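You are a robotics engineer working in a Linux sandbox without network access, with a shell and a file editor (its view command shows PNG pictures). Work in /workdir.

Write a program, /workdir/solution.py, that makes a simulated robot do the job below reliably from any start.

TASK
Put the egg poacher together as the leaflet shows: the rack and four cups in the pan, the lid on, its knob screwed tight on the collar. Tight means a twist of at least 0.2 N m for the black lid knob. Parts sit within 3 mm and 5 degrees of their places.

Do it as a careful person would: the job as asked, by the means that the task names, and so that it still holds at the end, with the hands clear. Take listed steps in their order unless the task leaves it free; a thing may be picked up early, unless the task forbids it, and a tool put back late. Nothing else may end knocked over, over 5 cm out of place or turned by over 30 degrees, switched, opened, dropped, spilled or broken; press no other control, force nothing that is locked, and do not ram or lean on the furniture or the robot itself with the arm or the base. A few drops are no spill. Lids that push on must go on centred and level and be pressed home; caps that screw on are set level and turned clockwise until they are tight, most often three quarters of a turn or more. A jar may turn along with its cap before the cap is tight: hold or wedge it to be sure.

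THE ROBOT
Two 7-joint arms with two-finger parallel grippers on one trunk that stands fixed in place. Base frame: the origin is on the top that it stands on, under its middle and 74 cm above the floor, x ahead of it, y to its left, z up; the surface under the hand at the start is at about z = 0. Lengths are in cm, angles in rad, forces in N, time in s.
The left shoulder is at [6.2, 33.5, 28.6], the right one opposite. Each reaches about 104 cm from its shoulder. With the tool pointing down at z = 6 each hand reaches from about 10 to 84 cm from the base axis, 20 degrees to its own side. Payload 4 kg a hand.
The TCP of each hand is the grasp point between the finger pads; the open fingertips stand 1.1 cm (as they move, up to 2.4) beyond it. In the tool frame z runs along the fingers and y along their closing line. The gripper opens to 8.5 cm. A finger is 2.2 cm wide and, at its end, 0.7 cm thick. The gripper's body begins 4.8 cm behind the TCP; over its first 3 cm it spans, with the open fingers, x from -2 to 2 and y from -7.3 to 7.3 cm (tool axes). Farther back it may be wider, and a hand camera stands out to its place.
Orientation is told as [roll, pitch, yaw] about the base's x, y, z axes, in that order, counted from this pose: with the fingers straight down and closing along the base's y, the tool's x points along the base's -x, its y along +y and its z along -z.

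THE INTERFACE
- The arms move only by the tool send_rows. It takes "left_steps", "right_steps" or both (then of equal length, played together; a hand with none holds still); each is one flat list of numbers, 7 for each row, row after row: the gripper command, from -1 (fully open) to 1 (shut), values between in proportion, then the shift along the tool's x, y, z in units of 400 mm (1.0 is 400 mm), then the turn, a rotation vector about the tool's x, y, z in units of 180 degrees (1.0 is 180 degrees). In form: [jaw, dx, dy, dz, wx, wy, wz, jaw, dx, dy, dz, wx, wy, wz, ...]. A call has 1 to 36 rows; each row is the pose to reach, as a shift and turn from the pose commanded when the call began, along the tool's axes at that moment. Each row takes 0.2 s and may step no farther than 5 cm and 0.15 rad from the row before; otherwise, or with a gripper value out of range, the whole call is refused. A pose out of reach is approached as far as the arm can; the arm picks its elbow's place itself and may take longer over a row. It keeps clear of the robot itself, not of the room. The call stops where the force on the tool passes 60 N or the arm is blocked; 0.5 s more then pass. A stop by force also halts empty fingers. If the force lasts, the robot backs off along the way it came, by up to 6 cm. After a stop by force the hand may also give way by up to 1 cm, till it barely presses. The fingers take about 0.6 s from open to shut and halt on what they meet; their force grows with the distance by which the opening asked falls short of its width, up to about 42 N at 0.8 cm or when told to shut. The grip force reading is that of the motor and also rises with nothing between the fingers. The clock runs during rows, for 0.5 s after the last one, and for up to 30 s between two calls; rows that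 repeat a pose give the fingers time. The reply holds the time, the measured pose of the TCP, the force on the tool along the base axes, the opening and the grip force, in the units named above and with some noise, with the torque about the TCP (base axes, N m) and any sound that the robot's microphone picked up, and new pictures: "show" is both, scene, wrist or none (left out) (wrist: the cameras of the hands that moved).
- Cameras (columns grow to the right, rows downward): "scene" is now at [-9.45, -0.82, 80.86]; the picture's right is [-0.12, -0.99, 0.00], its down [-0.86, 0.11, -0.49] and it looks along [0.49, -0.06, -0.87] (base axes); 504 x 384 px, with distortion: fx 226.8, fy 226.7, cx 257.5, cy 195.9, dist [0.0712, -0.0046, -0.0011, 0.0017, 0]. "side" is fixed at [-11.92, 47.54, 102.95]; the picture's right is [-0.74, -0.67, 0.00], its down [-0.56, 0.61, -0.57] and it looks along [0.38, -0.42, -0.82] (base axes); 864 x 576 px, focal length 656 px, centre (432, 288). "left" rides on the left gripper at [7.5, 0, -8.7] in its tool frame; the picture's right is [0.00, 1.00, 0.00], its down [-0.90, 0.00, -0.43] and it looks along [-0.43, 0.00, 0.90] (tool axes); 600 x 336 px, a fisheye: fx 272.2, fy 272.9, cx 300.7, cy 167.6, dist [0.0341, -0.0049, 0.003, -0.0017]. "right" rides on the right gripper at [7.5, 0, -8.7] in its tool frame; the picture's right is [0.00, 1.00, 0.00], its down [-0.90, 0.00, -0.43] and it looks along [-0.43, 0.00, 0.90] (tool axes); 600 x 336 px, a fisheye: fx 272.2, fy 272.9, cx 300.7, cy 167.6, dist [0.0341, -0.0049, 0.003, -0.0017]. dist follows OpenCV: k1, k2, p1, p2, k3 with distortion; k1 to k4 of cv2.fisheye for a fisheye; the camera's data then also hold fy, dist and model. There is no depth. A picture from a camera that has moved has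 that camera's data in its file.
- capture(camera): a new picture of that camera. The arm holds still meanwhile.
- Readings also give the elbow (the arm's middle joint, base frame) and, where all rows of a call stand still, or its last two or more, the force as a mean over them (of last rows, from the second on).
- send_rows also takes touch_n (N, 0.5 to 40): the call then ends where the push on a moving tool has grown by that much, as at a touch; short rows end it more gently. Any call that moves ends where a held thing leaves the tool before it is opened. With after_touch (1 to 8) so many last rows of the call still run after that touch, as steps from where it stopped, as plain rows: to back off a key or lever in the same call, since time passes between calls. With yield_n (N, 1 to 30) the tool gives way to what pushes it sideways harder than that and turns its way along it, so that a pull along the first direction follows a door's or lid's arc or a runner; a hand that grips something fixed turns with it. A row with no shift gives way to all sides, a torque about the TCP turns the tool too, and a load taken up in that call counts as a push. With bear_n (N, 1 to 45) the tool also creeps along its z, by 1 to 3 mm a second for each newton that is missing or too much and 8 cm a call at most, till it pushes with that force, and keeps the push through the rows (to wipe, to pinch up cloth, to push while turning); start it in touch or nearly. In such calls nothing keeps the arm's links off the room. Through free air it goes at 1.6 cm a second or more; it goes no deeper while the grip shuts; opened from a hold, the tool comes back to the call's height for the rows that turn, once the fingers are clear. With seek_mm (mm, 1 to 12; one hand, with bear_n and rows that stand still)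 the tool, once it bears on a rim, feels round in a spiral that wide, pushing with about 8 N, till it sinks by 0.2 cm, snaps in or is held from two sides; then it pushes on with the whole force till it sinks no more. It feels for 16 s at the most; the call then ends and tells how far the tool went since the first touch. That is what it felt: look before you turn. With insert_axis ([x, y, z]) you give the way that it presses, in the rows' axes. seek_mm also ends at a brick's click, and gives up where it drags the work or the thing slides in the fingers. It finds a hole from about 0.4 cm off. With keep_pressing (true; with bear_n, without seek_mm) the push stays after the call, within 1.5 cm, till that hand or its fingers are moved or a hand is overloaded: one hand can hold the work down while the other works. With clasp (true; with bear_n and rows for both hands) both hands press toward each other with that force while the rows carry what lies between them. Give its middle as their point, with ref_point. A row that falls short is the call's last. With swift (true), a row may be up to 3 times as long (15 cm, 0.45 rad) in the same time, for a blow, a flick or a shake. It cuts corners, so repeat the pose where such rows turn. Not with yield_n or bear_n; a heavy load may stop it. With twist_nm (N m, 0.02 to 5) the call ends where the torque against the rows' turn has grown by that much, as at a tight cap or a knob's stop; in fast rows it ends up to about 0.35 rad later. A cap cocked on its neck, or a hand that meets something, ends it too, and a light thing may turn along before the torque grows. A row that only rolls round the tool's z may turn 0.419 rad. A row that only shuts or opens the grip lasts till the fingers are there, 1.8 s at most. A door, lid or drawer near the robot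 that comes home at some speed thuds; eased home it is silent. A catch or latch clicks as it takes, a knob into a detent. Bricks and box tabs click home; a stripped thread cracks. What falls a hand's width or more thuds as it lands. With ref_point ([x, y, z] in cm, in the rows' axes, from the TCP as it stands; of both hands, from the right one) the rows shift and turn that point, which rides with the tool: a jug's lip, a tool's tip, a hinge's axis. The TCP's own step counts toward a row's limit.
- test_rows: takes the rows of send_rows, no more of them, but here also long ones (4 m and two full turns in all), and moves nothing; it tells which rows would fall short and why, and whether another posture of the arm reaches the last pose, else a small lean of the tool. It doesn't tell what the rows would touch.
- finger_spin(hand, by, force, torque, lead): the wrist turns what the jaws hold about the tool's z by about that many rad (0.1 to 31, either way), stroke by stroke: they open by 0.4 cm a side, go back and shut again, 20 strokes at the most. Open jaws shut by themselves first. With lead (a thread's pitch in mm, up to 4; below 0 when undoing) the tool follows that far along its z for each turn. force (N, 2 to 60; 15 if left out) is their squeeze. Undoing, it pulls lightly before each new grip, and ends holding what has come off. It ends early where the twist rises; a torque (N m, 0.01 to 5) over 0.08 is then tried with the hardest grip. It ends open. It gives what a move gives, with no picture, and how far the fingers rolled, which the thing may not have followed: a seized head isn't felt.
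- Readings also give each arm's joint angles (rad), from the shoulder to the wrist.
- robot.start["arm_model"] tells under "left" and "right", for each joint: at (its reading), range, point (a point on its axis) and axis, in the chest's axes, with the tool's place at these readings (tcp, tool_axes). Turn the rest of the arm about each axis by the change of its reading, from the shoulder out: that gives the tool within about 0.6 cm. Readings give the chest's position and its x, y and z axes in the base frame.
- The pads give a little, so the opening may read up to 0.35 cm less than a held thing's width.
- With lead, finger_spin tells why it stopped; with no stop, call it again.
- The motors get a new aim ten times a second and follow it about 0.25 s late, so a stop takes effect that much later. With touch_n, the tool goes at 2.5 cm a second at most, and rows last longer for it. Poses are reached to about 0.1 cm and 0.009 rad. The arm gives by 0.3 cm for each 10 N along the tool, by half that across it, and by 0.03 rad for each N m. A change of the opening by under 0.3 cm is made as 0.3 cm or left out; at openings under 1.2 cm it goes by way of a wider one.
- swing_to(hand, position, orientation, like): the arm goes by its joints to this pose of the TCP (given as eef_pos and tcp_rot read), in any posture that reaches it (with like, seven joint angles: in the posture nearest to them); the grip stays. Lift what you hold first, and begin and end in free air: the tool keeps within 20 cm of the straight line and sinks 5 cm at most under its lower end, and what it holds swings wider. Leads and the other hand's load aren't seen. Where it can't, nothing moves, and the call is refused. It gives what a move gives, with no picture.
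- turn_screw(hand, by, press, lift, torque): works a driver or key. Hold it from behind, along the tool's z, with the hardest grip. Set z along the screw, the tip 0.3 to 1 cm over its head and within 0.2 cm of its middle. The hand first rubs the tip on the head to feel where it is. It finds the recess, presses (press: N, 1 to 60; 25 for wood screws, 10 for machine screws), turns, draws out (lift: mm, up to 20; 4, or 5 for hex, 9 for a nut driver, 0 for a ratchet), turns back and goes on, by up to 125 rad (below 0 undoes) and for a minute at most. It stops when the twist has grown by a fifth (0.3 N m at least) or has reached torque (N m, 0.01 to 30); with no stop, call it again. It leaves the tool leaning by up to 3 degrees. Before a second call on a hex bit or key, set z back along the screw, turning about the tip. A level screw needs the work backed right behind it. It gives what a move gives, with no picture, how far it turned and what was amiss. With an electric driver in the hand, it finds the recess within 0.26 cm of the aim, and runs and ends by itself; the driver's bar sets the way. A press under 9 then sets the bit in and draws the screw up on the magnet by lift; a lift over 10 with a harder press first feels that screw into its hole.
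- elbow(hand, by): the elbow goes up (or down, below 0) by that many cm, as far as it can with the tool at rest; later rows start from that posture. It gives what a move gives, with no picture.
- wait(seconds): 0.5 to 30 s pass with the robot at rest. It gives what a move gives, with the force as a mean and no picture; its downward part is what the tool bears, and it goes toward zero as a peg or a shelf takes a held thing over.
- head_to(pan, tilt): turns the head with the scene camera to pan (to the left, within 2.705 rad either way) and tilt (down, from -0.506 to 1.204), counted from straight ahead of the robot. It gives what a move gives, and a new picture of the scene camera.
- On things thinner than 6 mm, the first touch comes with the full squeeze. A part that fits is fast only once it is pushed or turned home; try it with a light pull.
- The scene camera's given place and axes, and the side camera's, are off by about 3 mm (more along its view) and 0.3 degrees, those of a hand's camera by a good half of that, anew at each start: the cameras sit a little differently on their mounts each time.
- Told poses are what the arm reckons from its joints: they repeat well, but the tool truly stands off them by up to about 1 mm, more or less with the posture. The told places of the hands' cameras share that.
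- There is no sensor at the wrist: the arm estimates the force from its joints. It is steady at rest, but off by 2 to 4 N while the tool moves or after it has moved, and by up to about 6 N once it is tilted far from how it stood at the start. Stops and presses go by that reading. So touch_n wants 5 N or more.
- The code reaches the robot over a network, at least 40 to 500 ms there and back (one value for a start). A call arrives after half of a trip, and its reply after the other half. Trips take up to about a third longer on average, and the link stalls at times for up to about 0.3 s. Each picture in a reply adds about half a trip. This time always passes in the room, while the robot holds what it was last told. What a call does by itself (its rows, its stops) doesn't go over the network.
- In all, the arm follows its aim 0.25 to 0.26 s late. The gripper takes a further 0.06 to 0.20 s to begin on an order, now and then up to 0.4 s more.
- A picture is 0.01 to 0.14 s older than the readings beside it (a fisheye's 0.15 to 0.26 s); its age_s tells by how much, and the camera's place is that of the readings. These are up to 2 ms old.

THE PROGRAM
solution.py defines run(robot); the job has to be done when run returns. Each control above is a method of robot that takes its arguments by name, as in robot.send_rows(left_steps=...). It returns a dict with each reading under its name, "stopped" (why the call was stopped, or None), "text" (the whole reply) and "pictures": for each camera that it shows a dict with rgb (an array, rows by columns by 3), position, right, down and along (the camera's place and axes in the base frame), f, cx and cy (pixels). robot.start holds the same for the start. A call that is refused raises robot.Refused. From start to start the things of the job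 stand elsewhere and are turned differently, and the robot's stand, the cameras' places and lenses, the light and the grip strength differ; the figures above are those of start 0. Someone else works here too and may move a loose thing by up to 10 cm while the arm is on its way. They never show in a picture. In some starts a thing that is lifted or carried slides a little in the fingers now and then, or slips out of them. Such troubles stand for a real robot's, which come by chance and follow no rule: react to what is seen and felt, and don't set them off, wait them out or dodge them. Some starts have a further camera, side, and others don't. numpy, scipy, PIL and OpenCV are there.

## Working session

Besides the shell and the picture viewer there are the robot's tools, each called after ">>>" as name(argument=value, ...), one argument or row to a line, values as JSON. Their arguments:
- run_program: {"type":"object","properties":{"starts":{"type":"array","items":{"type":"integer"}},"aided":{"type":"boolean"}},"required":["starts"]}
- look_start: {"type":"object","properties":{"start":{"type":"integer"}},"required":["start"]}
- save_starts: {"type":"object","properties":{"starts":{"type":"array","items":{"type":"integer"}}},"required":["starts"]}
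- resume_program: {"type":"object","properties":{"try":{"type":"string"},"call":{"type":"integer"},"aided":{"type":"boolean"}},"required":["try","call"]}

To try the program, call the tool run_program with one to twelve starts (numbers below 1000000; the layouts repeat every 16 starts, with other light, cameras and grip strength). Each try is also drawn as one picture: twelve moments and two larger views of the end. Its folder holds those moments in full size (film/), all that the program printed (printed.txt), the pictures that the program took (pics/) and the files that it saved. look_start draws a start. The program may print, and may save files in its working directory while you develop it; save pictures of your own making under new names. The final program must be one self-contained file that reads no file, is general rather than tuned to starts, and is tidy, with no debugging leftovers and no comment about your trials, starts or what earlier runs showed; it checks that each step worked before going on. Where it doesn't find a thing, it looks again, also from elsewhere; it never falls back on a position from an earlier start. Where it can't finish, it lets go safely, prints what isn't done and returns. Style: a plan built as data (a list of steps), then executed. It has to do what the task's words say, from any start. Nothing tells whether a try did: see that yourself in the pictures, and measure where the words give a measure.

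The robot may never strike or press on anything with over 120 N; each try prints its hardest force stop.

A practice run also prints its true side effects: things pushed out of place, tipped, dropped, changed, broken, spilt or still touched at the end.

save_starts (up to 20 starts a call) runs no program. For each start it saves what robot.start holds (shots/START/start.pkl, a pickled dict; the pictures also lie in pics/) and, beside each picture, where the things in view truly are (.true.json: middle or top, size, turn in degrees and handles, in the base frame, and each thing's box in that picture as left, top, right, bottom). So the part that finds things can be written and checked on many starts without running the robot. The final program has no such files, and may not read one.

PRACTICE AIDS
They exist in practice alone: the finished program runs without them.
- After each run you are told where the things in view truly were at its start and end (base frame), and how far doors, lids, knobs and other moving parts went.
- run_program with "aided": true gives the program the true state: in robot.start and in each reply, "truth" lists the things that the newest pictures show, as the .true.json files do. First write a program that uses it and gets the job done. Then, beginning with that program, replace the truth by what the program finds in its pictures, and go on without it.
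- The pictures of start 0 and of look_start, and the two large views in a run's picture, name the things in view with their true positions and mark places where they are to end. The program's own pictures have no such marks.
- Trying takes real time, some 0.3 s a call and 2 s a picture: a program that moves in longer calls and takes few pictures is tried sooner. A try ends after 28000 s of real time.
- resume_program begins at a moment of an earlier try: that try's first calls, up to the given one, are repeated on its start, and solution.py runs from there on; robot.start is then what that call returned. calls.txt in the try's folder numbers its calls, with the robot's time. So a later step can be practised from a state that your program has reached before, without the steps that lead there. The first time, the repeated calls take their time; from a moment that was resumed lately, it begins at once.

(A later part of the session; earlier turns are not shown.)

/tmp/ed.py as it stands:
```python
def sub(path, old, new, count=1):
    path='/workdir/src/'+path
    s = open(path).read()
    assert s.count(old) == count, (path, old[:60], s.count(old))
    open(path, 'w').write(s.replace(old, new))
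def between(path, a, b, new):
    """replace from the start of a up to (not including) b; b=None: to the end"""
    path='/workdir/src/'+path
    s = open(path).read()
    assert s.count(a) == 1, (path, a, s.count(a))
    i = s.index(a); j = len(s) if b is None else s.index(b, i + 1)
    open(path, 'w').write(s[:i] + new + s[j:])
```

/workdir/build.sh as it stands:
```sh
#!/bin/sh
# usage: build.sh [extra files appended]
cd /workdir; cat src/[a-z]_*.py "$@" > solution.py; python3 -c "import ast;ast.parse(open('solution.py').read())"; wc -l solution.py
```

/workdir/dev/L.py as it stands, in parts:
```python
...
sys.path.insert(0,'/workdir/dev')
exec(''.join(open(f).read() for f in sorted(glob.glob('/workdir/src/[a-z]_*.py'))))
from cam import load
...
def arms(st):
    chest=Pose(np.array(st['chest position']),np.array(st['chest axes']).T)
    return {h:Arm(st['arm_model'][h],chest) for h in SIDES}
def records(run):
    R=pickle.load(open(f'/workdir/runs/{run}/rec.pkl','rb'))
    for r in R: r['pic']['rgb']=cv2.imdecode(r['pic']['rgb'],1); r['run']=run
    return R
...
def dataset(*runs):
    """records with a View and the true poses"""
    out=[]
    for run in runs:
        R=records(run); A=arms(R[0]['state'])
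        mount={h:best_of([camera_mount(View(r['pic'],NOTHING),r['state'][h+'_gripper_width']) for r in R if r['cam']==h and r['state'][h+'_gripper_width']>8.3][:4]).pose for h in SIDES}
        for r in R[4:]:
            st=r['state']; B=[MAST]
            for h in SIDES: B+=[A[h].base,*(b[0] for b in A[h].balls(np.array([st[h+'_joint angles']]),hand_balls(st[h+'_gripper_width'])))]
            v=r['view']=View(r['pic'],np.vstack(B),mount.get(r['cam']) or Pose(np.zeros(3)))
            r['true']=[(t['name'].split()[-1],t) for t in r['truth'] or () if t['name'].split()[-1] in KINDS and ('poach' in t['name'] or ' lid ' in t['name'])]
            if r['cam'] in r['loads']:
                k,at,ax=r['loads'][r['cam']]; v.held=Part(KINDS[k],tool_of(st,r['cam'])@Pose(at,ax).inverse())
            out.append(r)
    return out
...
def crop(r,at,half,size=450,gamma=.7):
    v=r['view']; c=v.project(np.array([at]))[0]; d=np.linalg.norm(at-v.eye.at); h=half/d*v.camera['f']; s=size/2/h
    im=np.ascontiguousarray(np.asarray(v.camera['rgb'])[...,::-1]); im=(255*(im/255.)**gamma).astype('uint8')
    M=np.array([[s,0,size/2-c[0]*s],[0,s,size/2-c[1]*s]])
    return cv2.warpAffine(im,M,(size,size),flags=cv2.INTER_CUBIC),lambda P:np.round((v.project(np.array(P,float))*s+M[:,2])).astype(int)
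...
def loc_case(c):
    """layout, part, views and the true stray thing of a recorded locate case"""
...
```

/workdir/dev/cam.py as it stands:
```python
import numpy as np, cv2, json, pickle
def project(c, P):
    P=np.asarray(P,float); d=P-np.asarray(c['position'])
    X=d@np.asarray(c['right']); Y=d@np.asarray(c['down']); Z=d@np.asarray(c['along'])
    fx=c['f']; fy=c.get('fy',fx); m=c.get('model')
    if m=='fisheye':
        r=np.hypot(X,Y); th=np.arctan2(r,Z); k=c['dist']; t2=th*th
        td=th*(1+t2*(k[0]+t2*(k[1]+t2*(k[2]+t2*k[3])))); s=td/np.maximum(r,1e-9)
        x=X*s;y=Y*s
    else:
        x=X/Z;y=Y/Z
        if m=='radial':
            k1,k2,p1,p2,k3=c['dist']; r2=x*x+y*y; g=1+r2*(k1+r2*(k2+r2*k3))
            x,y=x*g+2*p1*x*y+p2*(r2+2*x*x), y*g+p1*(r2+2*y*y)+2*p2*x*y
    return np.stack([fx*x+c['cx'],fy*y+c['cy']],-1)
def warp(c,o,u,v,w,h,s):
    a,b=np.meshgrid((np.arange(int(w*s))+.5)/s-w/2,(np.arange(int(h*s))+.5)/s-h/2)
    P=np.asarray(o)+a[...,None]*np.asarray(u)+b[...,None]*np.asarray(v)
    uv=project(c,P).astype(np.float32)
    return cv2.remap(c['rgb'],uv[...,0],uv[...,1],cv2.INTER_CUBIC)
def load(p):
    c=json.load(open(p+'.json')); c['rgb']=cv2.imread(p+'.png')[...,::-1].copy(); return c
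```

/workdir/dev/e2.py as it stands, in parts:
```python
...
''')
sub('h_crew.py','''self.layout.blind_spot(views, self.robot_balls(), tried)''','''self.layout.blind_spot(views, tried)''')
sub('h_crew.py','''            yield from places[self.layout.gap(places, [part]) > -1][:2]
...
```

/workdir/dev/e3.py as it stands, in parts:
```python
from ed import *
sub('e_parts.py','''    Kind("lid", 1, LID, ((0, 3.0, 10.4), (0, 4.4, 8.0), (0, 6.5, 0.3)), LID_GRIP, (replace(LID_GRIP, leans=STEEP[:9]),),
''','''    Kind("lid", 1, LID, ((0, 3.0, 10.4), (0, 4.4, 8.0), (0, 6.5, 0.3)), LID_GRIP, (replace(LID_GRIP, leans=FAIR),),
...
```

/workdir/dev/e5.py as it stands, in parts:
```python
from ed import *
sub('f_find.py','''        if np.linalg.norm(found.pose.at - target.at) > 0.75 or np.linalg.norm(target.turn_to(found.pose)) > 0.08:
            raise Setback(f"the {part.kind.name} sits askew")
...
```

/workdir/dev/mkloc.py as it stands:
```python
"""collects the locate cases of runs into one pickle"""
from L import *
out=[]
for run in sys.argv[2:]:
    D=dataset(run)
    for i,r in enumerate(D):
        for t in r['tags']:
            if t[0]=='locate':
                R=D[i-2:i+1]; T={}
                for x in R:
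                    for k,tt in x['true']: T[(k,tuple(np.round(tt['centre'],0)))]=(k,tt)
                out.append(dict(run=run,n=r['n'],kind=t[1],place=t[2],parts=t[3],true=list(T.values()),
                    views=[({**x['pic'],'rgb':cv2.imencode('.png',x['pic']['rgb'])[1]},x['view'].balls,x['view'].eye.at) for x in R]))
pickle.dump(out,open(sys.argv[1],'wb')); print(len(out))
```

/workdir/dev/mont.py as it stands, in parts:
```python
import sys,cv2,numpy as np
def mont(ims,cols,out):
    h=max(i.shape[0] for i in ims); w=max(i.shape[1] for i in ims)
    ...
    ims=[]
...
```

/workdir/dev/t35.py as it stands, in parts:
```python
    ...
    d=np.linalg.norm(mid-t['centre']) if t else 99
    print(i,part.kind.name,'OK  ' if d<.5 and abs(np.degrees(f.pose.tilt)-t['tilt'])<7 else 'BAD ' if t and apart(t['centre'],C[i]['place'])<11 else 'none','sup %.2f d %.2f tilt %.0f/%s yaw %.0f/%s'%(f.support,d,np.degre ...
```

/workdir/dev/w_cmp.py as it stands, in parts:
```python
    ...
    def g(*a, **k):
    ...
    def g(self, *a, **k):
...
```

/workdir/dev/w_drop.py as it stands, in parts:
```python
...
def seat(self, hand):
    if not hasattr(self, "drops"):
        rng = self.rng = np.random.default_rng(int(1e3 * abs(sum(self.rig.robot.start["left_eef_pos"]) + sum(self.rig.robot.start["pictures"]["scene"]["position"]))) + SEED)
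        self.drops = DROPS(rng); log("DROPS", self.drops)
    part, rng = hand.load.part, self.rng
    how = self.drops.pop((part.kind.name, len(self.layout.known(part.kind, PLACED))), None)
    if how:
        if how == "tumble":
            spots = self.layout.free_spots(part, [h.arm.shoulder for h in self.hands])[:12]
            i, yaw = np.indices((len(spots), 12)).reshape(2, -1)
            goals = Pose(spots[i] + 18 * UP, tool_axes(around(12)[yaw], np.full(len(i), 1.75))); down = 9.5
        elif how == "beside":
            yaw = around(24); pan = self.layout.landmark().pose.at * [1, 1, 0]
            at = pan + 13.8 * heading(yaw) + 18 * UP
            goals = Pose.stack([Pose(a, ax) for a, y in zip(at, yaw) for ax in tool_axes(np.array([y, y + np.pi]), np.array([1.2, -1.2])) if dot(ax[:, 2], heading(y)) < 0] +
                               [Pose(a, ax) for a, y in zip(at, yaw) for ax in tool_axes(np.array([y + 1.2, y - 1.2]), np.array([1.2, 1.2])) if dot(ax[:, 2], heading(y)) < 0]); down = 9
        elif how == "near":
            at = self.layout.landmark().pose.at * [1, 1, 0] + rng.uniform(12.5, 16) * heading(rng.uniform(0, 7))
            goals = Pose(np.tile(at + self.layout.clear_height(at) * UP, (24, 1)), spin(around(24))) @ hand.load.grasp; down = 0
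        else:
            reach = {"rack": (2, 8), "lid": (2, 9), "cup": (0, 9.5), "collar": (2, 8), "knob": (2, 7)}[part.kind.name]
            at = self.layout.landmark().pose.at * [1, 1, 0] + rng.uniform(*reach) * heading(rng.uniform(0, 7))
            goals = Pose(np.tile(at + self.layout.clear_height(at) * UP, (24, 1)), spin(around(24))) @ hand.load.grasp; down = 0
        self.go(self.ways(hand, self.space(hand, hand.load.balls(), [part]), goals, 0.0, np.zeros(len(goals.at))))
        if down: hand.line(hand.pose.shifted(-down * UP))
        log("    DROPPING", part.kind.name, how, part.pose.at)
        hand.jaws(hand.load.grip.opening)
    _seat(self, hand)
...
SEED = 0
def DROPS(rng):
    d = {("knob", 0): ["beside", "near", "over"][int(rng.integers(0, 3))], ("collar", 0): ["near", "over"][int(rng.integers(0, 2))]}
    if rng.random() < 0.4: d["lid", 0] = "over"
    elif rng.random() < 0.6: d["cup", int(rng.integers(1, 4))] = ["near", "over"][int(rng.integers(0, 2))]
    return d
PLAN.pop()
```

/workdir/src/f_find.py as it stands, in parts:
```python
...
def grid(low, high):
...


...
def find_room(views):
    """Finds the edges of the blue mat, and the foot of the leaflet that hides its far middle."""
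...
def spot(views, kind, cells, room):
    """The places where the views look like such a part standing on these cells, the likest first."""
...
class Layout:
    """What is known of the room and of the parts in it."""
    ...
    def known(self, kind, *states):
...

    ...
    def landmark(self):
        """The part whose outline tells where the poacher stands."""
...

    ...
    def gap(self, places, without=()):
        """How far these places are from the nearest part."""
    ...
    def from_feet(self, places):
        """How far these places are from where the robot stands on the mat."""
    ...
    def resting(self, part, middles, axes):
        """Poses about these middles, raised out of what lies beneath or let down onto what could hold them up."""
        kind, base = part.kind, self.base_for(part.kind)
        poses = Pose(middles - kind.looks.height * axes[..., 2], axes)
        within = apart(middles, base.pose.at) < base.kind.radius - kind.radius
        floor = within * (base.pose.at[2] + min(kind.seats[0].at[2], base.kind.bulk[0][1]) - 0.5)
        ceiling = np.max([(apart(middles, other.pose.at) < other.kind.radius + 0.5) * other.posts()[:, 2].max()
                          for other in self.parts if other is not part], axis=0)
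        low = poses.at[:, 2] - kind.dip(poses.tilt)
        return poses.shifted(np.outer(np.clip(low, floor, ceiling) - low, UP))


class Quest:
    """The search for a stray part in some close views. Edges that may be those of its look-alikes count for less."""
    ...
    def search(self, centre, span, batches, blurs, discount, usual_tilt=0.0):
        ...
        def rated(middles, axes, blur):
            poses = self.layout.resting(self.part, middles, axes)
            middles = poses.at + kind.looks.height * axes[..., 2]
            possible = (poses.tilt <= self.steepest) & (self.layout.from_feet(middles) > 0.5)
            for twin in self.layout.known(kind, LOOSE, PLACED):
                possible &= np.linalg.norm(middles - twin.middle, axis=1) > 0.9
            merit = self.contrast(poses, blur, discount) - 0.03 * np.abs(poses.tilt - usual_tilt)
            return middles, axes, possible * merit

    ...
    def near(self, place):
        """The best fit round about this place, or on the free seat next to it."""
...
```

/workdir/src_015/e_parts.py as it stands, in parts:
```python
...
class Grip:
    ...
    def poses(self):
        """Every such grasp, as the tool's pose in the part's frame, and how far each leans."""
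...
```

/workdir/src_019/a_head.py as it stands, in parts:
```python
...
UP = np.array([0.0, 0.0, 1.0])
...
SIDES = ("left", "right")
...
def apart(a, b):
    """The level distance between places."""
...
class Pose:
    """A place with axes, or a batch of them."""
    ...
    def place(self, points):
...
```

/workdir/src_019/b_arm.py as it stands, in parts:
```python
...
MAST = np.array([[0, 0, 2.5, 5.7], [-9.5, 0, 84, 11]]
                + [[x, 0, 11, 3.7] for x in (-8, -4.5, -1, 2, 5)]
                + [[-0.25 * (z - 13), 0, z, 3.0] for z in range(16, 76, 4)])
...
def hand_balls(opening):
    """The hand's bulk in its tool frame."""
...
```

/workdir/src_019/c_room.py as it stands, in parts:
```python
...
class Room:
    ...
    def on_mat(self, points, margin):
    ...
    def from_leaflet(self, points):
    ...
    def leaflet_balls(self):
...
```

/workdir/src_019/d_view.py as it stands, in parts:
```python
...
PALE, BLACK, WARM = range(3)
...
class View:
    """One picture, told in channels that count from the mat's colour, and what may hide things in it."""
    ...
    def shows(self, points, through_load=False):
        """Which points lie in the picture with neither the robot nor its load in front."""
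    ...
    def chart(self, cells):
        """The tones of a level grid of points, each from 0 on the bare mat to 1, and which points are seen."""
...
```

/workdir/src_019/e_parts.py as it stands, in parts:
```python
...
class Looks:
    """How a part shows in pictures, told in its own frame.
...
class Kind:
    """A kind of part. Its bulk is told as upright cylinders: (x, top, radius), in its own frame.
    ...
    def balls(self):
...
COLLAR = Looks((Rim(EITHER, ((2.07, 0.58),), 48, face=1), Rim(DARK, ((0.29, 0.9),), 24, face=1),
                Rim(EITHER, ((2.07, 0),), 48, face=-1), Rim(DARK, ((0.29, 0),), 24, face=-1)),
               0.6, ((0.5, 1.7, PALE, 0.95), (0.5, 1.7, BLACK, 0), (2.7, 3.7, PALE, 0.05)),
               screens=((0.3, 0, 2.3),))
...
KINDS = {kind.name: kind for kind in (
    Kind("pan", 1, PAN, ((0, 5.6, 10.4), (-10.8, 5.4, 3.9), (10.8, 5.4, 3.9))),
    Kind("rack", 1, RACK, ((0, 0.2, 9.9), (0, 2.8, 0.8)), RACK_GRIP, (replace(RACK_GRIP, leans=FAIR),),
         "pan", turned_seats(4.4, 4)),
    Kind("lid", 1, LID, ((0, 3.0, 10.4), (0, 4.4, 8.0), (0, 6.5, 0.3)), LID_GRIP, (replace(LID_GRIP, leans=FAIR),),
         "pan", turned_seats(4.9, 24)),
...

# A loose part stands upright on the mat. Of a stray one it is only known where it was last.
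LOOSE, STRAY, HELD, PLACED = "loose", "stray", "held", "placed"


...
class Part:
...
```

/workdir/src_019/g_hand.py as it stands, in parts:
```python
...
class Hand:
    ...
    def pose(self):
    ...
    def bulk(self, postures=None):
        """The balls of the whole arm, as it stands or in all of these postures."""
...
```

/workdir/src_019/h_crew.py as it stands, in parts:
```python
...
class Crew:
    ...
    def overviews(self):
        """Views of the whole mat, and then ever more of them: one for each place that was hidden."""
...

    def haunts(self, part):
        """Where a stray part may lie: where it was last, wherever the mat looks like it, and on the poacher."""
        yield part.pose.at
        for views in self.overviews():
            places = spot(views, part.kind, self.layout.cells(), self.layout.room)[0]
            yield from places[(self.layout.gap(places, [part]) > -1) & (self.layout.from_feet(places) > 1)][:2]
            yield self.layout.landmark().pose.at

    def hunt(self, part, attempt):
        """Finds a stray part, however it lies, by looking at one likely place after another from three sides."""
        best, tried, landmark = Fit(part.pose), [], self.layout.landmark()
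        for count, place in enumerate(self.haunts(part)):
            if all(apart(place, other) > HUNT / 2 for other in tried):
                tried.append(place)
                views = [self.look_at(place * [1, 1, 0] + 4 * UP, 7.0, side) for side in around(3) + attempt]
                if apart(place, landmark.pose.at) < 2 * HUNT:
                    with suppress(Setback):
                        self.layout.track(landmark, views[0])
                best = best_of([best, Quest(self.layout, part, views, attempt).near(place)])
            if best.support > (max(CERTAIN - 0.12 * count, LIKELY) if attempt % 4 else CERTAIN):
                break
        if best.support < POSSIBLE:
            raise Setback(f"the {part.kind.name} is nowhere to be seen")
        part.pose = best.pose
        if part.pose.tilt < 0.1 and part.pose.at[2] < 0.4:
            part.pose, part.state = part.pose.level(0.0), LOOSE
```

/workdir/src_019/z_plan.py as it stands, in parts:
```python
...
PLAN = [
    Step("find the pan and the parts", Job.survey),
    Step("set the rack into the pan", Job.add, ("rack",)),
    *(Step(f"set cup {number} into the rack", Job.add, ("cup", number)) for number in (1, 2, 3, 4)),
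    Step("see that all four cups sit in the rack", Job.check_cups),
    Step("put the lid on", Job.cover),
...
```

```bash
cd /workdir/dev && cat > t51.py <<'EOF'
from L import *
ims=[]
for run in ('020_start115','020_start127'):
    D=dataset(run)
    pos={'020_start115':[34.2,16.4,2.0],'020_start127':[47.7,-11.0,2.0]}[run]
    seen=0
    for r in D:
        T=[t for k,t in r['true'] if k=='collar']
        if r['cam'] in('scene','side') and r['n']>300 and seen<2:
            print(run,r['n'],r['cam'],T and (T[0]['centre'],T[0]['tilt'],T[0]['yaw']))
            ims.append(crop(r,np.array(pos),14,400,1)[0]); seen+=1
    k=0
    for r in D:
        T=[t for k_,t in r['true'] if k_=='collar' and t['tilt']>80]
        if r['cam'] in SIDES and T and k<2 and np.linalg.norm(r['view'].eye.at-pos)<40 and r['view'].shows(np.array([pos]))[0]:
            ims.append(crop(r,np.array(pos),8,400,1)[0]); k+=1
    while len(ims)%4: ims.append(0*ims[0])
cv2.imwrite('/workdir/m0.png',np.vstack([np.hstack(ims[i:i+4]) for i in range(0,len(ims),4)]))
EOF
python3 t51.py
```

```text
020_start115 333 scene ([32.2, -60.0, 0.5], 0, -128.0)
020_start115 339 side ([32.2, -60.0, 0.5], 0, -128.0)
020_start127 432 scene ([47.7, -11.0, 2.0], 90, 73.0)
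020_start127 438 side ([47.7, -11.0, 2.0], 90, 73.0)
```

View /workdir/m0.png

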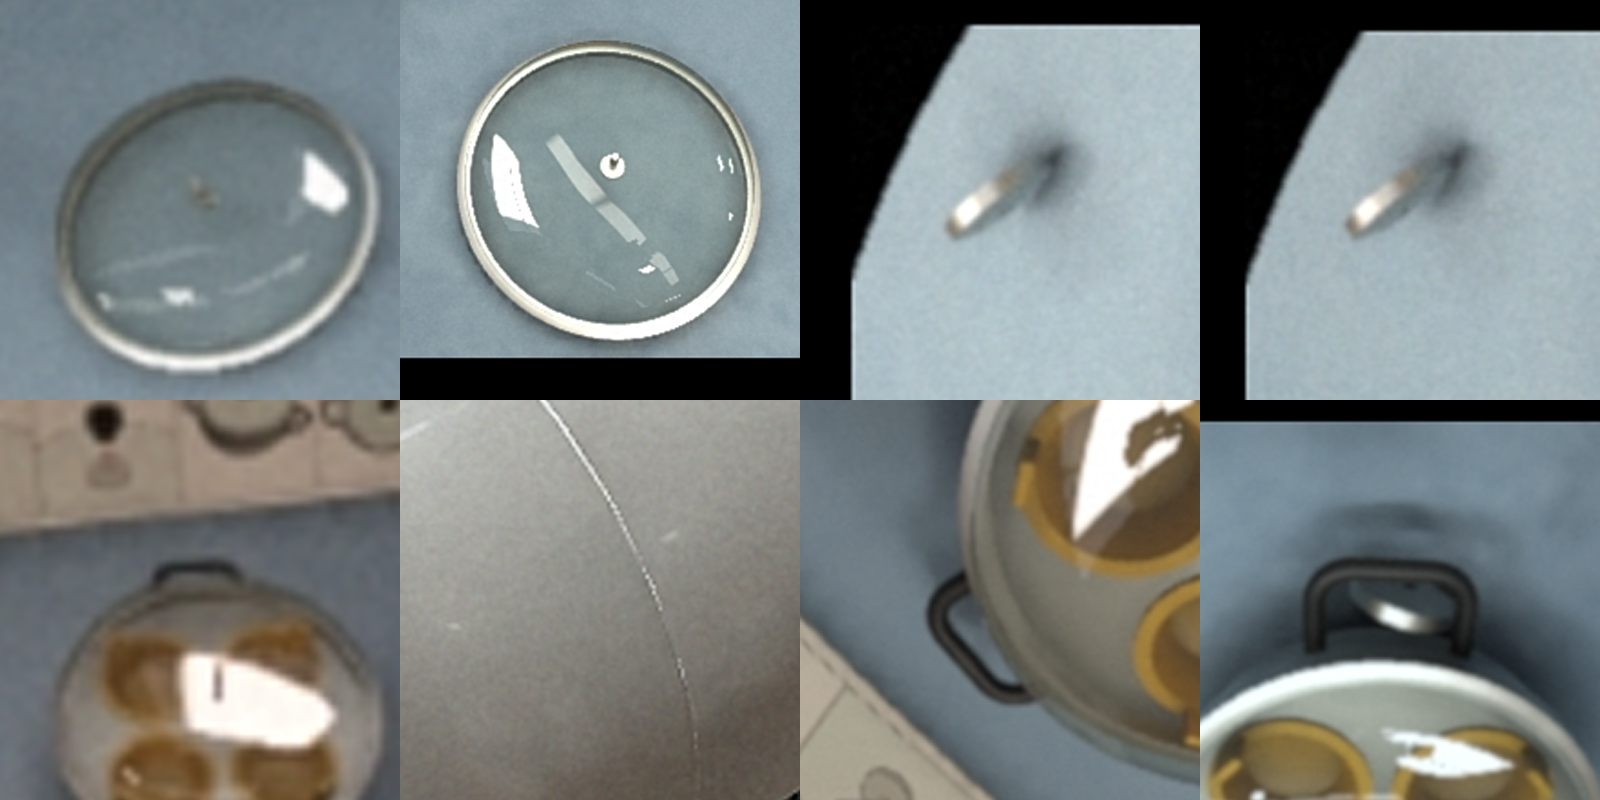

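```bash
cd /workdir/dev && cat > t51.py <<'EOF'
from L import *
ims=[]
run='020_start115'
D=dataset(run); pos=np.array([34.2,16.4,2.0]); n=0
for r in D:
    if r['cam'] in('scene','side') and r['n']>480 and n<4:
        T=[t for k,t in r['true'] if k=='collar']
        print(run,r['n'],r['cam'],T and (T[0]['centre'],T[0]['tilt'],T[0]['yaw']))
        ims.append(crop(r,pos,12,400,1)[0]); n+=1
cv2.imwrite('/workdir/m0.png',np.hstack(ims))
EOF
python3 t51.py; cd ../runs; grep -h "locate collar" 01[5-9]_*/log.txt 020_*/log.txt | sed 's/.*true //' | uniq | sort | uniq -c | sort -k1nr | head -70 | tr '\n' ';' | sed 's/  */ /g'
```

```text
020_start115 507 scene ([34.2, 16.4, 2.0], 90, -44.0)
020_start115 513 side ([34.2, 16.4, 2.0], 90, -44.0)
020_start115 546 scene ([34.2, 16.4, 2.0], 90, -44.0)
020_start115 552 side ([34.2, 16.4, 2.0], 90, -44.0)
 2 ([47.7, -11.0, 2.0], 90, 73.0); 2 None; 1 ([17.9, -5.4, 0.5], 0, 7.0); 1 ([21.3, 8.3, 0.5], 180, 96.0); 1 ([21.5, -46.0, 0.5], 0, -7.0); 1 ([23.8, -37.3, 0.5], 0, -10.0); 1 ([28.4, -12.8, 9.7], 5, 28.0); 1 ([28.8, -33.1, 0.5], 0, 75.0); 1 ([29.6, -10.6, 0.5], 0, -131.0); 1 ([29.7, -10.6, 0.5], 0, -132.0); 1 ([33.0, 12.0, 0.5], 0, 14.0); 1 ([34.0, 8.3, 9.5], 5, -51.0); 1 ([34.2, 16.4, 2.0], 90, -44.0); 1 ([34.6, 0.1, 0.5], 0, -87.0); 1 ([35.4, 9.4, 9.8], 180, 93.0); 1 ([36.3, 18.5, 0.5], 0, 7.0); 1 ([37.6, -14.9, 0.5], 0, 91.0); 1 ([38.3, -1.1, 9.8], 0, -117.0); 1 ([38.3, 5.9, 9.6], 5, 83.0); 1 ([38.4, -7.7, 9.8], 0, -33.0); 1 ([38.9, 20.9, 0.5], 0, -103.0); 1 ([39.0, -7.7, 0.5], 0, 24.0); 1 ([41.9, -24.8, 0.5], 0, 139.0); 1 ([44.3, -31.6, 0.5], 0, -155.0); 1 ([45.2, 23.8, 0.5], 0, -62.0); 1 ([49.5, 6.8, 0.5], 0, -5.0); 1 ([52.0, 16.4, 0.5], 180, -157.0);
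```

View /workdir/m0.png

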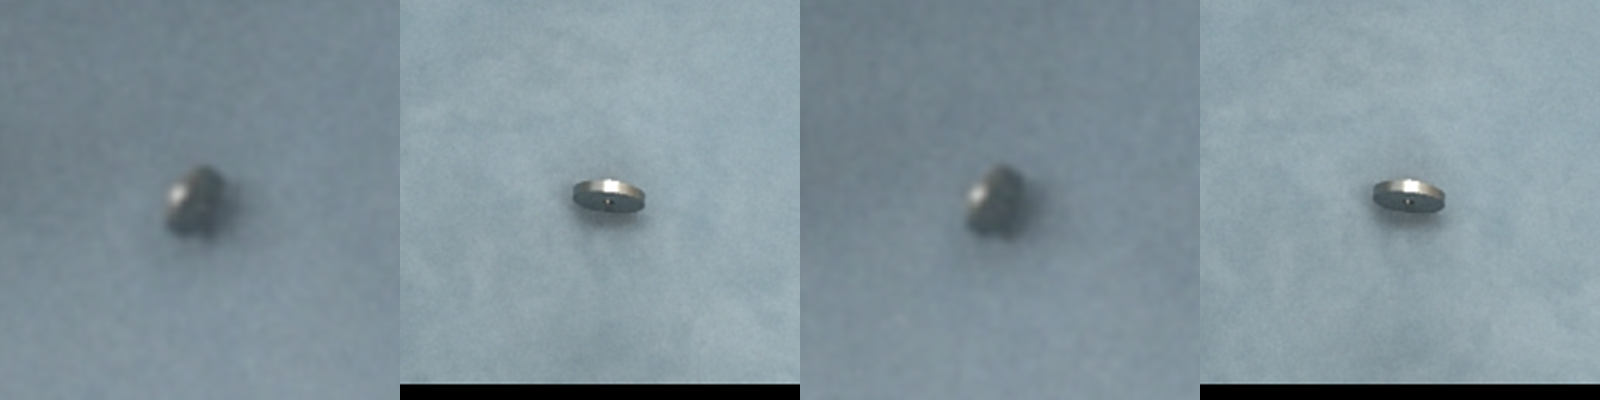

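```bash
cd /workdir/dev && export OMP_NUM_THREADS=1 OPENBLAS_NUM_THREADS=1 && (python3 mkloc.py loc20a.pkl 020_start112 020_start113 020_start114 020_start115 020_start116 020_start117 019_start100 019_start101 019_start102 019_start103 019_start104 019_start105 & python3 mkloc.py loc20b.pkl 020_start118 020_start119 020_start123 020_start125 020_start126 020_start127 019_start106 019_start107 019_start108 019_start109 019_start110 019_start111; wait)
cat > t52.py <<'EOF'
from L import *
run='020_start115'
D=dataset(run); pos=np.array([34.2,16.4,2.0])
for r in D:
    if r['cam'] in('scene','side') and 480<r['n']<560:
        cells=grid(pos-6,pos+6.1)+2*UP
        t,seen=r['view'].chart(cells)
        d=apart(cells,pos)
        print(r['cam'],[ (a,b,t[PALE][(d>=a)&(d<=b)].mean().round(2),t[BLACK][(d>=a)&(d<=b)].mean().round(2)) for a,b in ((0,1),(0,1.5),(1.5,2.5),(2.5,3.5),(3.5,4.5))])
EOF
python3 t52.py | sed 's/np.float[0-9]*//g'
```

```text
65
105
scene [(0, 1, (0.15), (0.52)), (0, 1.5, (0.19), (0.45)), (1.5, 2.5, (0.1), (0.19)), (2.5, 3.5, (0.0), (0.02)), (3.5, 4.5, (0.0), (0.0))]
side [(0, 1, (0.26), (0.64)), (0, 1.5, (0.26), (0.53)), (1.5, 2.5, (0.23), (0.13)), (2.5, 3.5, (0.16), (0.01)), (3.5, 4.5, (0.15), (0.0))]
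scene [(0, 1, (0.13), (0.5)), (0, 1.5, (0.17), (0.44)), (1.5, 2.5, (0.09), (0.18)), (2.5, 3.5, (0.0), (0.02)), (3.5, 4.5, (0.0), (0.0))]
side [(0, 1, (0.27), (0.63)), (0, 1.5, (0.27), (0.53)), (1.5, 2.5, (0.23), (0.13)), (2.5, 3.5, (0.16), (0.01)), (3.5, 4.5, (0.16), (0.0))]
```

```bash
cd /workdir && cp -r src src_020 && cd dev && export OMP_NUM_THREADS=1 OPENBLAS_NUM_THREADS=1 && cat > t53.py <<'EOF'
from L import *
EDGE=Looks((),2.0,((0,1.4,BLACK,0.6),(0,1.4,PALE,0.3),(2.8,3.8,BLACK,0),(2.8,3.8,PALE,0.05)))
for run in sys.argv[1:]:
    R=records(run); T0=[dict(t,kind=t['name'].split()[-1]) for r in R[:4] for t in r['truth'] or ()]
    D=dataset(run); done=0
    room=None
    for i,r in enumerate(D):
        if r['cam']!='scene': continue
        G=[]
        for x in D[i:i+4]:
            if x['cam'] in [g['cam'] for g in G] or x['n']-r['n']>7: break
            G.append(x)
        if room is None: room=find_room([g['view'] for g in G])
        tag=next((t for x in D[i:] for t in x['tags'] if t[0]=='locate'),None)
        if r['n']<100 or tag is None or tag[1]!='collar' or done>1: continue
        done+=1
        lay=Layout(room,r['view'].balls)
        for k,at,ax,state,me in tag[3]:
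            if not me: lay.parts.append(Part(KINDS[k],Pose(at,ax),state))
        V=[g['view'] for g in G]
        for v in V: v.balls=np.vstack([v.balls,room.leaflet_balls()])
        tr=[(t['centre'],t['tilt']) for g in G for k,t in g['true'] if k=='collar'][:1]
        print(run,r['n'],[g['cam'] for g in G],tr,'pan',lay.parts[0].pose.at[:2],'leaflet',room.leaflet[:2])
        for name,looks in (('flat',COLLAR),('edge',EDGE)):
            P,m=spot(V,replace(KINDS['collar'],looks=looks),lay.cells(),room)
            ok=(lay.gap(P)>-1)&(lay.from_feet(P)>1)
            print('   ',name,[(p[:2].tolist(),round(float(x),2),round(float(lay.gap(p)),1)) for p,x in zip(P[ok][:5],m[ok])])
EOF
python3 t53.py 020_start115 020_start112 020_start113 020_start114 020_start116 020_start117 > o0 & python3 t53.py 020_start127 020_start118 020_start119 020_start123 020_start125 020_start126 > o1; wait; cat o0 o1
```

```text
020_start115 507 ['scene', 'right', 'left', 'side'] [([34.2, 16.4, 2.0], 90)] pan [ 38.27 -16.78] leaflet [ 57.5 -15. ]
    flat []
    edge [([18.0, -51.0], 0.07, -0.2), ([18.0, -53.5], 0.09, 0.3), ([34.0, 16.5], 0.1, 23.2), ([25.5, -15.0], 0.14, -0.9), ([25.5, -20.0], 0.17, -0.5)]
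020_start115 546 ['scene', 'right', 'left', 'side'] [([34.2, 16.4, 2.0], 90)] pan [ 38.14 -16.67] leaflet [ 57.5 -15. ]
    flat []
    edge [([18.5, -50.5], 0.07, -0.2), ([18.0, -53.5], 0.09, 0.3), ([34.0, 16.5], 0.1, 23.0), ([25.5, -20.0], 0.17, -0.5), ([38.5, -6.0], 0.24, 0.3)]
020_start127 432 ['scene', 'right', 'left', 'side'] [([47.7, -11.0, 2.0], 90)] pan [36.33 -9.95] leaflet [ 57.5 -10.5]
    flat []
    edge [([27.5, -41.5], 0.05, -0.5), ([50.0, -12.5], 0.18, -0.3), ([29.5, -2.0], 0.27, 0.1), ([42.5, -21.0], 0.27, 2.3), ([33.0, -22.0], 0.28, 2.1)]
020_start127 476 ['scene', 'right', 'left', 'side'] [([47.7, -11.0, 2.0], 90)] pan [ 36.51 -10.12] leaflet [ 57.5 -10.5]
    flat []
    edge [([28.0, -42.5], 0.05, -0.6), ([49.5, -13.0], 0.18, -0.6), ([28.5, -3.0], 0.27, 0.3), ([43.5, -20.5], 0.28, 2.1), ([30.0, 6.5], 0.28, 7.5)]
020_start123 364 ['scene', 'right', 'left', 'side'] [([16.0, -48.9, 0.5], 0)] pan [ 30.31 -15.5 ] leaflet [ 52.5 -15.5]
    flat [([16.0, -48.5], 0.05, 14.8), ([36.0, 37.0], 0.24, 38.2), ([39.0, 18.5], 0.24, 20.9), ([29.5, 28.0], 0.25, 28.8), ([46.0, 34.5], 0.26, 38.4)]
    edge [([24.0, -65.0], 0.08, 0.1), ([32.0, -30.0], 0.17, 0.1), ([42.5, 34.5], 0.19, 37.2), ([45.0, 32.5], 0.2, 36.1), ([47.0, 27.5], 0.2, 32.4)]
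020_start125 414 ['scene', 'right', 'left', 'side'] [([29.7, -10.6, 0.5], 0)] pan [38.35 -1.  ] leaflet [57.5 -0.5]
    flat [([29.5, -10.5], 0.07, 2.6)]
    edge [([19.0, -35.0], 0.04, -0.2), ([17.0, -34.5], 0.05, -0.6), ([17.0, -36.5], 0.06, -0.6), ([52.0, 1.5], 0.17, -0.6), ([52.5, -1.5], 0.18, -0.2)]
020_start125 461 ['scene', 'right', 'left', 'side'] [([38.3, -1.1, 9.8], 0)] pan [38.35 -1.04] leaflet [57.5 -0.5]
    flat []
    edge [([19.0, -35.0], 0.04, -0.2), ([17.0, -34.5], 0.05, -0.6), ([52.0, 1.5], 0.18, -0.6), ([52.5, -1.5], 0.19, -0.2), ([31.0, 7.0], 0.22, 0.5)]
```

```bash
cd /workdir/dev && export OMP_NUM_THREADS=1 OPENBLAS_NUM_THREADS=1 && cat > e7.py <<'EOF'
from ed import *
sub('e_parts.py', ''')}

# A loose part stands''', ''')}
# Anything small on the mat, such as the collar on its edge, whose faces then mirror the mat.
SPECK = Kind("speck", 0, Looks((), 2.0, ((0, 1.4, BLACK, 0.6), (0, 1.4, PALE, 0.3), (2.8, 3.8, BLACK, 0),
                                         (2.8, 3.8, PALE, 0.05))), ((0, 4.1, 2.05),))

# A loose part stands''')
between('h_crew.py', '    def haunts(self, part):', '    def hunt(self', '''    def haunts(self, part):
        """Where a stray part may lie: where it was last, where the mat shows its like or a speck, on the poacher."""
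        yield part.pose.at
        for views in self.overviews():
            for kind, gap in ((part.kind, -1.0), (SPECK, 2.5)):
                places = spot(views, kind, self.layout.cells(), self.layout.room)[0]
                yield from places[(self.layout.gap(places, [part]) > gap) & (self.layout.from_feet(places) > 1)][:2]
            yield self.layout.landmark().pose.at

''')
between('f_find.py', '        within = apart(middles, base.pose.at)', '        low = poses.at', '''        within = apart(middles, base.pose.at) < base.kind.radius - (0.6 if kind.topples else kind.radius)
        floor = within * (base.pose.at[2] + min(kind.seats[0].at[2], base.kind.bulk[0][1]) - 0.5)
        posts = self.posts([part])
        ceiling = ((apart(middles[:, None], posts) < posts[:, 3] + kind.radius / 2) * posts[:, 2]).max(1)
''')
sub('f_find.py', '''            possible = (poses.tilt <= self.steepest) & (self.layout.from_feet(middles) > 0.5)
''', '''            possible = (poses.tilt <= self.steepest) & (self.layout.from_feet(middles) > 0.5)
            possible &= self.layout.room.on_mat(middles, 0.0) & (self.layout.room.from_leaflet(middles) > 1.2)
''')
EOF
python3 e7.py; cat > t54.py <<'EOF'
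# Quest on recorded cases, with the room: python3 t54.py srcdir file lo step kinds
import sys,os
s=open('/workdir/dev/L.py').read().replace("/workdir/src/","/workdir/%s/"%sys.argv[1]); exec(s)
C=pickle.load(open(sys.argv[2],'rb')); rooms={}
for i in range(int(sys.argv[3]),len(C),int(sys.argv[4])):
    c=C[i]
    if c['kind'] not in sys.argv[5].split(','): continue
    lay,part,views,t=loc_case(c); t0=time.time()
    if c['run'] not in rooms:
        R=records(c['run']); A=arms(R[0]['state']); st=R[0]['state']; B=[MAST]
        for h in SIDES: B+=[A[h].base,*(b[0] for b in A[h].balls(np.array([st[h+'_joint angles']]),hand_balls(8.5)))]
        rooms[c['run']]=find_room([View(r['pic'],np.vstack(B)) for r in R[:4] if r['n']==0])
    lay.room=rooms[c['run']]
    f=Quest(lay,part,views,0).near(c['place']); mid=f.pose.place([part.kind.top/2*UP])[0]
    d=np.linalg.norm(mid-t['centre']) if t else 99
    print(i,c['run'][-3:],part.kind.name,'OK  ' if d<.5 and abs(np.degrees(f.pose.tilt)-t['tilt'])<7 else 'BAD ' if t and apart(t['centre'],c['place'])<11 else 'none','sup %.2f d %.2f tilt %.0f/%s'%(f.support,d,np.degrees(f.pose.tilt),t and t['tilt']),mid.round(1),'r %.1f'%apart(mid,lay.parts[0].pose.at),flush=True)
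EOF
time (timeout 560 python3 t54.py src loc20a.pkl 0 2 collar > o0 & timeout 560 python3 t54.py src loc20a.pkl 1 2 collar > o1; wait); sort -n o0 o1
```

```text
2 112 collar OK   sup 0.99 d 0.02 tilt 1/0 [34.6  0.1  0.5] r 15.9
9 113 collar OK   sup 0.97 d 0.15 tilt 0/0 [ 44.2 -31.7   0.5] r 14.2
13 114 collar OK   sup 0.91 d 0.05 tilt 0/0 [ 41.9 -24.8   0.5] r 15.4
27 115 collar none sup 0.38 d 33.83 tilt 22/90 [ 38.3 -16.5   8.8] r 0.3
28 115 collar none sup 0.43 d 33.03 tilt 18/90 [ 37.5 -15.8   8.5] r 1.3
29 115 collar none sup 0.44 d 33.83 tilt 31/90 [ 38.1 -16.5   8.9] r 0.2
30 115 collar none sup 0.53 d 34.06 tilt 8/90 [ 36.5 -16.8   9.1] r 1.6
31 115 collar none sup 0.67 d 32.64 tilt 42/90 [ 46.1 -12.6  11. ] r 8.9
32 115 collar none sup 0.50 d 34.06 tilt 0/90 [ 38.2 -16.7   8.8] r 0.1
33 115 collar none sup 0.44 d 32.56 tilt 1/90 [ 37.3 -15.2   9.4] r 1.8
34 115 collar none sup 0.69 d 48.43 tilt 78/90 [ 57.2 -26.2   2.1] r 21.3
35 115 collar none sup 0.50 d 34.11 tilt 3/90 [ 38.3 -16.7   9. ] r 0.1
36 115 collar none sup 0.50 d 34.21 tilt 47/90 [ 38.5 -16.6   9.7] r 0.2
37 115 collar none sup 0.51 d 34.50 tilt 8/90 [ 38.2 -17.    9.6] r 0.4
38 115 collar none sup 0.50 d 33.93 tilt 1/90 [ 38.1 -16.4   9.5] r 0.5
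39 115 collar none sup 0.50 d 34.49 tilt 3/90 [ 38.1 -17.    9.5] r 0.5
40 115 collar none sup 0.44 d 33.92 tilt 1/90 [ 37.9 -16.6   8.8] r 0.1
44 116 collar OK   sup 1.00 d 0.07 tilt 180/180 [52.  16.4  0.5] r 18.1
45 116 collar OK   sup 0.97 d 0.10 tilt 0/0 [ 37.6 -15.    0.5] r 24.4
53 117 collar OK   sup 0.98 d 0.13 tilt 0/0 [45.2 23.9  0.5] r 15.6
60 101 collar none sup 0.96 d 99.00 tilt 0/None [ 21.6 -19.    0.5] r 33.6
64 105 collar none sup 1.00 d 99.00 tilt 0/None [ 23.3 -36.6   0.5] r 32.5
real	2m35.358s
user	5m3.797s
sys	0m2.630s
```

```bash
cd /workdir && diff -r src_020 src; cd dev; export OMP_NUM_THREADS=1 OPENBLAS_NUM_THREADS=1; sed -i 's/from_leaflet(middles) > 1.2/from_leaflet(middles) > 2/' ../src/f_find.py; (timeout 560 python3 t54.py src loc20b.pkl 0 2 collar > o0 & timeout 560 python3 t54.py src loc20b.pkl 1 2 collar > o1; wait); sort -n o0 o1
```

```text
diff -r src_020/e_parts.py src/e_parts.py
158a159,161
> # Anything small on the mat, such as the collar on its edge, whose faces then mirror the mat.
> SPECK = Kind("speck", 0, Looks((), 2.0, ((0, 1.4, BLACK, 0.6), (0, 1.4, PALE, 0.3), (2.8, 3.8, BLACK, 0),
>                                          (2.8, 3.8, PALE, 0.05))), ((0, 4.1, 2.05),))
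diff -r src_020/f_find.py src/f_find.py
219c219
<         within = apart(middles, base.pose.at) < base.kind.radius - kind.radius
---
>         within = apart(middles, base.pose.at) < base.kind.radius - (0.6 if kind.topples else kind.radius)
221,222c221,222
<         ceiling = np.max([(apart(middles, other.pose.at) < other.kind.radius + 0.5) * other.posts()[:, 2].max()
<                           for other in self.parts if other is not part], axis=0)
---
>         posts = self.posts([part])
>         ceiling = ((apart(middles[:, None], posts) < posts[:, 3] + kind.radius / 2) * posts[:, 2]).max(1)
262a263
>             possible &= self.layout.room.on_mat(middles, 0.0) & (self.layout.room.from_leaflet(middles) > 1.2)
diff -r src_020/h_crew.py src/h_crew.py
146c146
<         """Where a stray part may lie: where it was last, wherever the mat looks like it, and on the poacher."""
---
>         """Where a stray part may lie: where it was last, where the mat shows its like or a speck, on the poacher."""
149,150c149,151
<             places = spot(views, part.kind, self.layout.cells(), self.layout.room)[0]
<             yield from places[(self.layout.gap(places, [part]) > -1) & (self.layout.from_feet(places) > 1)][:2]
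---
>             for kind, gap in ((part.kind, -1.0), (SPECK, 2.5)):
>                 places = spot(views, kind, self.layout.cells(), self.layout.room)[0]
>                 yield from places[(self.layout.gap(places, [part]) > gap) & (self.layout.from_feet(places) > 1)][:2]
1 118 collar OK   sup 1.00 d 0.08 tilt 0/0 [49.5  6.9  0.5] r 14.3
14 119 collar OK   sup 1.00 d 0.06 tilt 0/0 [ 21.5 -46.    0.5] r 46.2
21 123 collar OK   sup 0.95 d 0.11 tilt 4/5 [ 28.3 -12.8   9.7] r 3.4
22 123 collar OK   sup 1.00 d 0.11 tilt 1/0 [33.  11.9  0.5] r 27.5
47 125 collar OK   sup 0.88 d 0.12 tilt 0/0 [ 29.7 -10.6   0.5] r 13.0
48 125 collar OK   sup 0.78 d 0.09 tilt 0/0 [ 29.8 -10.6   0.5] r 13.0
49 125 collar OK   sup 0.70 d 0.28 tilt 2/0 [38.5 -1.1  9.6] r 0.1
50 125 collar OK   sup 0.98 d 0.09 tilt 0/0 [39.  21.   0.5] r 22.0
54 126 collar OK   sup 0.99 d 0.09 tilt 0/0 [ 28.7 -33.1   0.5] r 15.7
63 127 collar BAD  sup 0.47 d 13.64 tilt 56/90 [36.5 -9.1  9.5] r 1.0
64 127 collar none sup 0.41 d 13.78 tilt 3/90 [35.9 -8.8  8.8] r 1.2
65 127 collar none sup 0.67 d 20.29 tilt 99/90 [56.3  7.4  2.1] r 26.4
66 127 collar none sup 0.36 d 16.84 tilt 123/90 [55.9  3.7  1.8] r 23.9
67 127 collar none sup 0.53 d 14.85 tilt 30/90 [ 34.7 -10.2   9.1] r 1.8
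68 127 collar none sup 0.59 d 17.47 tilt 103/90 [56.2  4.2  2. ] r 24.4
69 127 collar none sup 0.62 d 18.30 tilt 108/90 [56.1  5.3  2. ] r 24.9
70 127 collar none sup 0.42 d 13.72 tilt 3/90 [35.9 -8.9  8.8] r 1.3
71 127 collar none sup 0.55 d 18.56 tilt 54/90 [33.4 -2.1  9.8] r 8.4
72 127 collar none sup 0.53 d 4.29 tilt 72/90 [46.3 -9.1  5.6] r 10.0
73 127 collar none sup 0.50 d 13.19 tilt 3/90 [ 36.5 -10.1   8.9] r 0.1
74 127 collar none sup 0.61 d 20.34 tilt 104/90 [56.2  7.5  2. ] r 26.4
75 127 collar none sup 0.62 d 18.95 tilt 108/90 [56.  6.  2.] r 25.3
76 127 collar none sup 0.47 d 13.20 tilt 13/90 [37.  -9.9  9.7] r 0.4
77 127 collar BAD  sup 0.54 d 4.93 tilt 67/90 [ 46.5 -12.4   6.6] r 10.2
78 127 collar none sup 0.42 d 19.41 tilt 26/90 [30.4 -6.6  9.7] r 7.0
79 127 collar none sup 0.45 d 99.00 tilt 78/None [  3.3 -29.2   2.1] r 38.5
80 127 collar none sup 0.49 d 13.32 tilt 1/90 [ 36.9 -10.8   9.7] r 0.9
81 127 collar none sup 0.50 d 13.85 tilt 53/90 [ 36.  -10.3   9.3] r 0.5
82 127 collar none sup 0.65 d 80.61 tilt 52/90 [-7.8 47.5  1.9] r 72.7
83 127 collar none sup 0.43 d 13.55 tilt 11/90 [36.6 -9.6  9.6] r 0.6
84 127 collar none sup 0.32 d 79.44 tilt 127/90 [-7.1 46.5  1.7] r 71.5
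85 127 collar none sup 0.45 d 13.20 tilt 6/90 [ 36.5 -10.3   8.9] r 0.1
86 127 collar none sup 0.59 d 17.45 tilt 103/90 [56.2  4.2  2. ] r 24.5
87 127 collar none sup 0.37 d 19.12 tilt 119/90 [55.8  6.3  1.9] r 25.4
88 127 collar none sup 0.46 d 13.91 tilt 15/90 [36.3 -9.6  9.9] r 0.8
89 127 collar none sup 0.44 d 19.73 tilt 118/90 [56.   6.9  1.9] r 26.0
90 127 collar none sup 0.46 d 13.62 tilt 13/90 [ 36.5 -10.9   9.8] r 0.6
91 127 collar none sup 0.60 d 20.18 tilt 103/90 [56.2  7.3  2. ] r 26.4
92 127 collar none sup 0.42 d 6.94 tilt 66/90 [46.5 -6.8  7.4] r 10.5
93 127 collar none sup 0.43 d 13.39 tilt 20/90 [36.5 -7.7  8.5] r 2.6
94 127 collar none sup 0.54 d 12.02 tilt 43/90 [39.2 -6.5  9.3] r 4.7
98 107 collar none sup 1.00 d 99.00 tilt 0/None [ 16.4 -48.3   0.5] r 35.6
101 109 collar none sup 1.00 d 99.00 tilt 180/None [ 19.9 -43.2   0.5] r 45.9
102 109 collar none sup 0.99 d 99.00 tilt 0/None [36.7 19.8  0.5] r 21.0
103 110 collar none sup 1.00 d 99.00 tilt 0/None [ 32.7 -53.9   0.5] r 33.0
104 110 collar none sup 1.00 d 99.00 tilt 0/None [ 32.2 -54.2   0.5] r 33.4
```

```bash
cd /workdir && python3 - <<'EOF'
s=open('dev/w_drop.py').read()
s=s.replace('''how = self.drops.pop((part.kind.name, len(self.layout.known(part.kind, PLACED))), None)''','''how = self.drops.pop() if part.kind.name == "collar" and self.drops else None''')
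s=s[:s.index('def DROPS')]+'''def DROPS(rng):
    return ["over"] * 3
PLAN.pop(); PLAN.pop()
PLAN[-1] = replace(PLAN[-1], attempts=12)
'''
s=s.replace('"collar": (2, 8)','"collar": (4, 9)')
open('dev/w_drop2.py','w').write(s)
EOF
./build.sh dev/w_log.py dev/w_cmp.py dev/w_drop2.py; cd dev; timeout 300 python3 fake.py 3 2>&1 | tail -5
```

```text
1975 solution.py
3 The egg poacher is put together.
   sim 546s cpu 11s swings 39 r2.5 l2.3 r0.7 r0.7 r0.2 [rack r 0.00] r0.8 r0.6 r0.4 [cup r 0.00] r0.8 r1.1 r1.3 [cup r 0.00] r1.0 r1.2 l0.6 l1.2 l0.2 [cup l 0.15] l1.3 l2.7 r0.7 r1.0 r0.3 [cup r 0.00] r1.8 r0.9 r0.8 r0.2 [lid r 0.00] r0.7 r1.3 r0.1 [collar r 0.00] r1.3 r0.8 r0.2 [knob r 0.15] r0.9 r2.6 l0.6 l1.2 r0.9 r2.1 l0.8 l0.9
```

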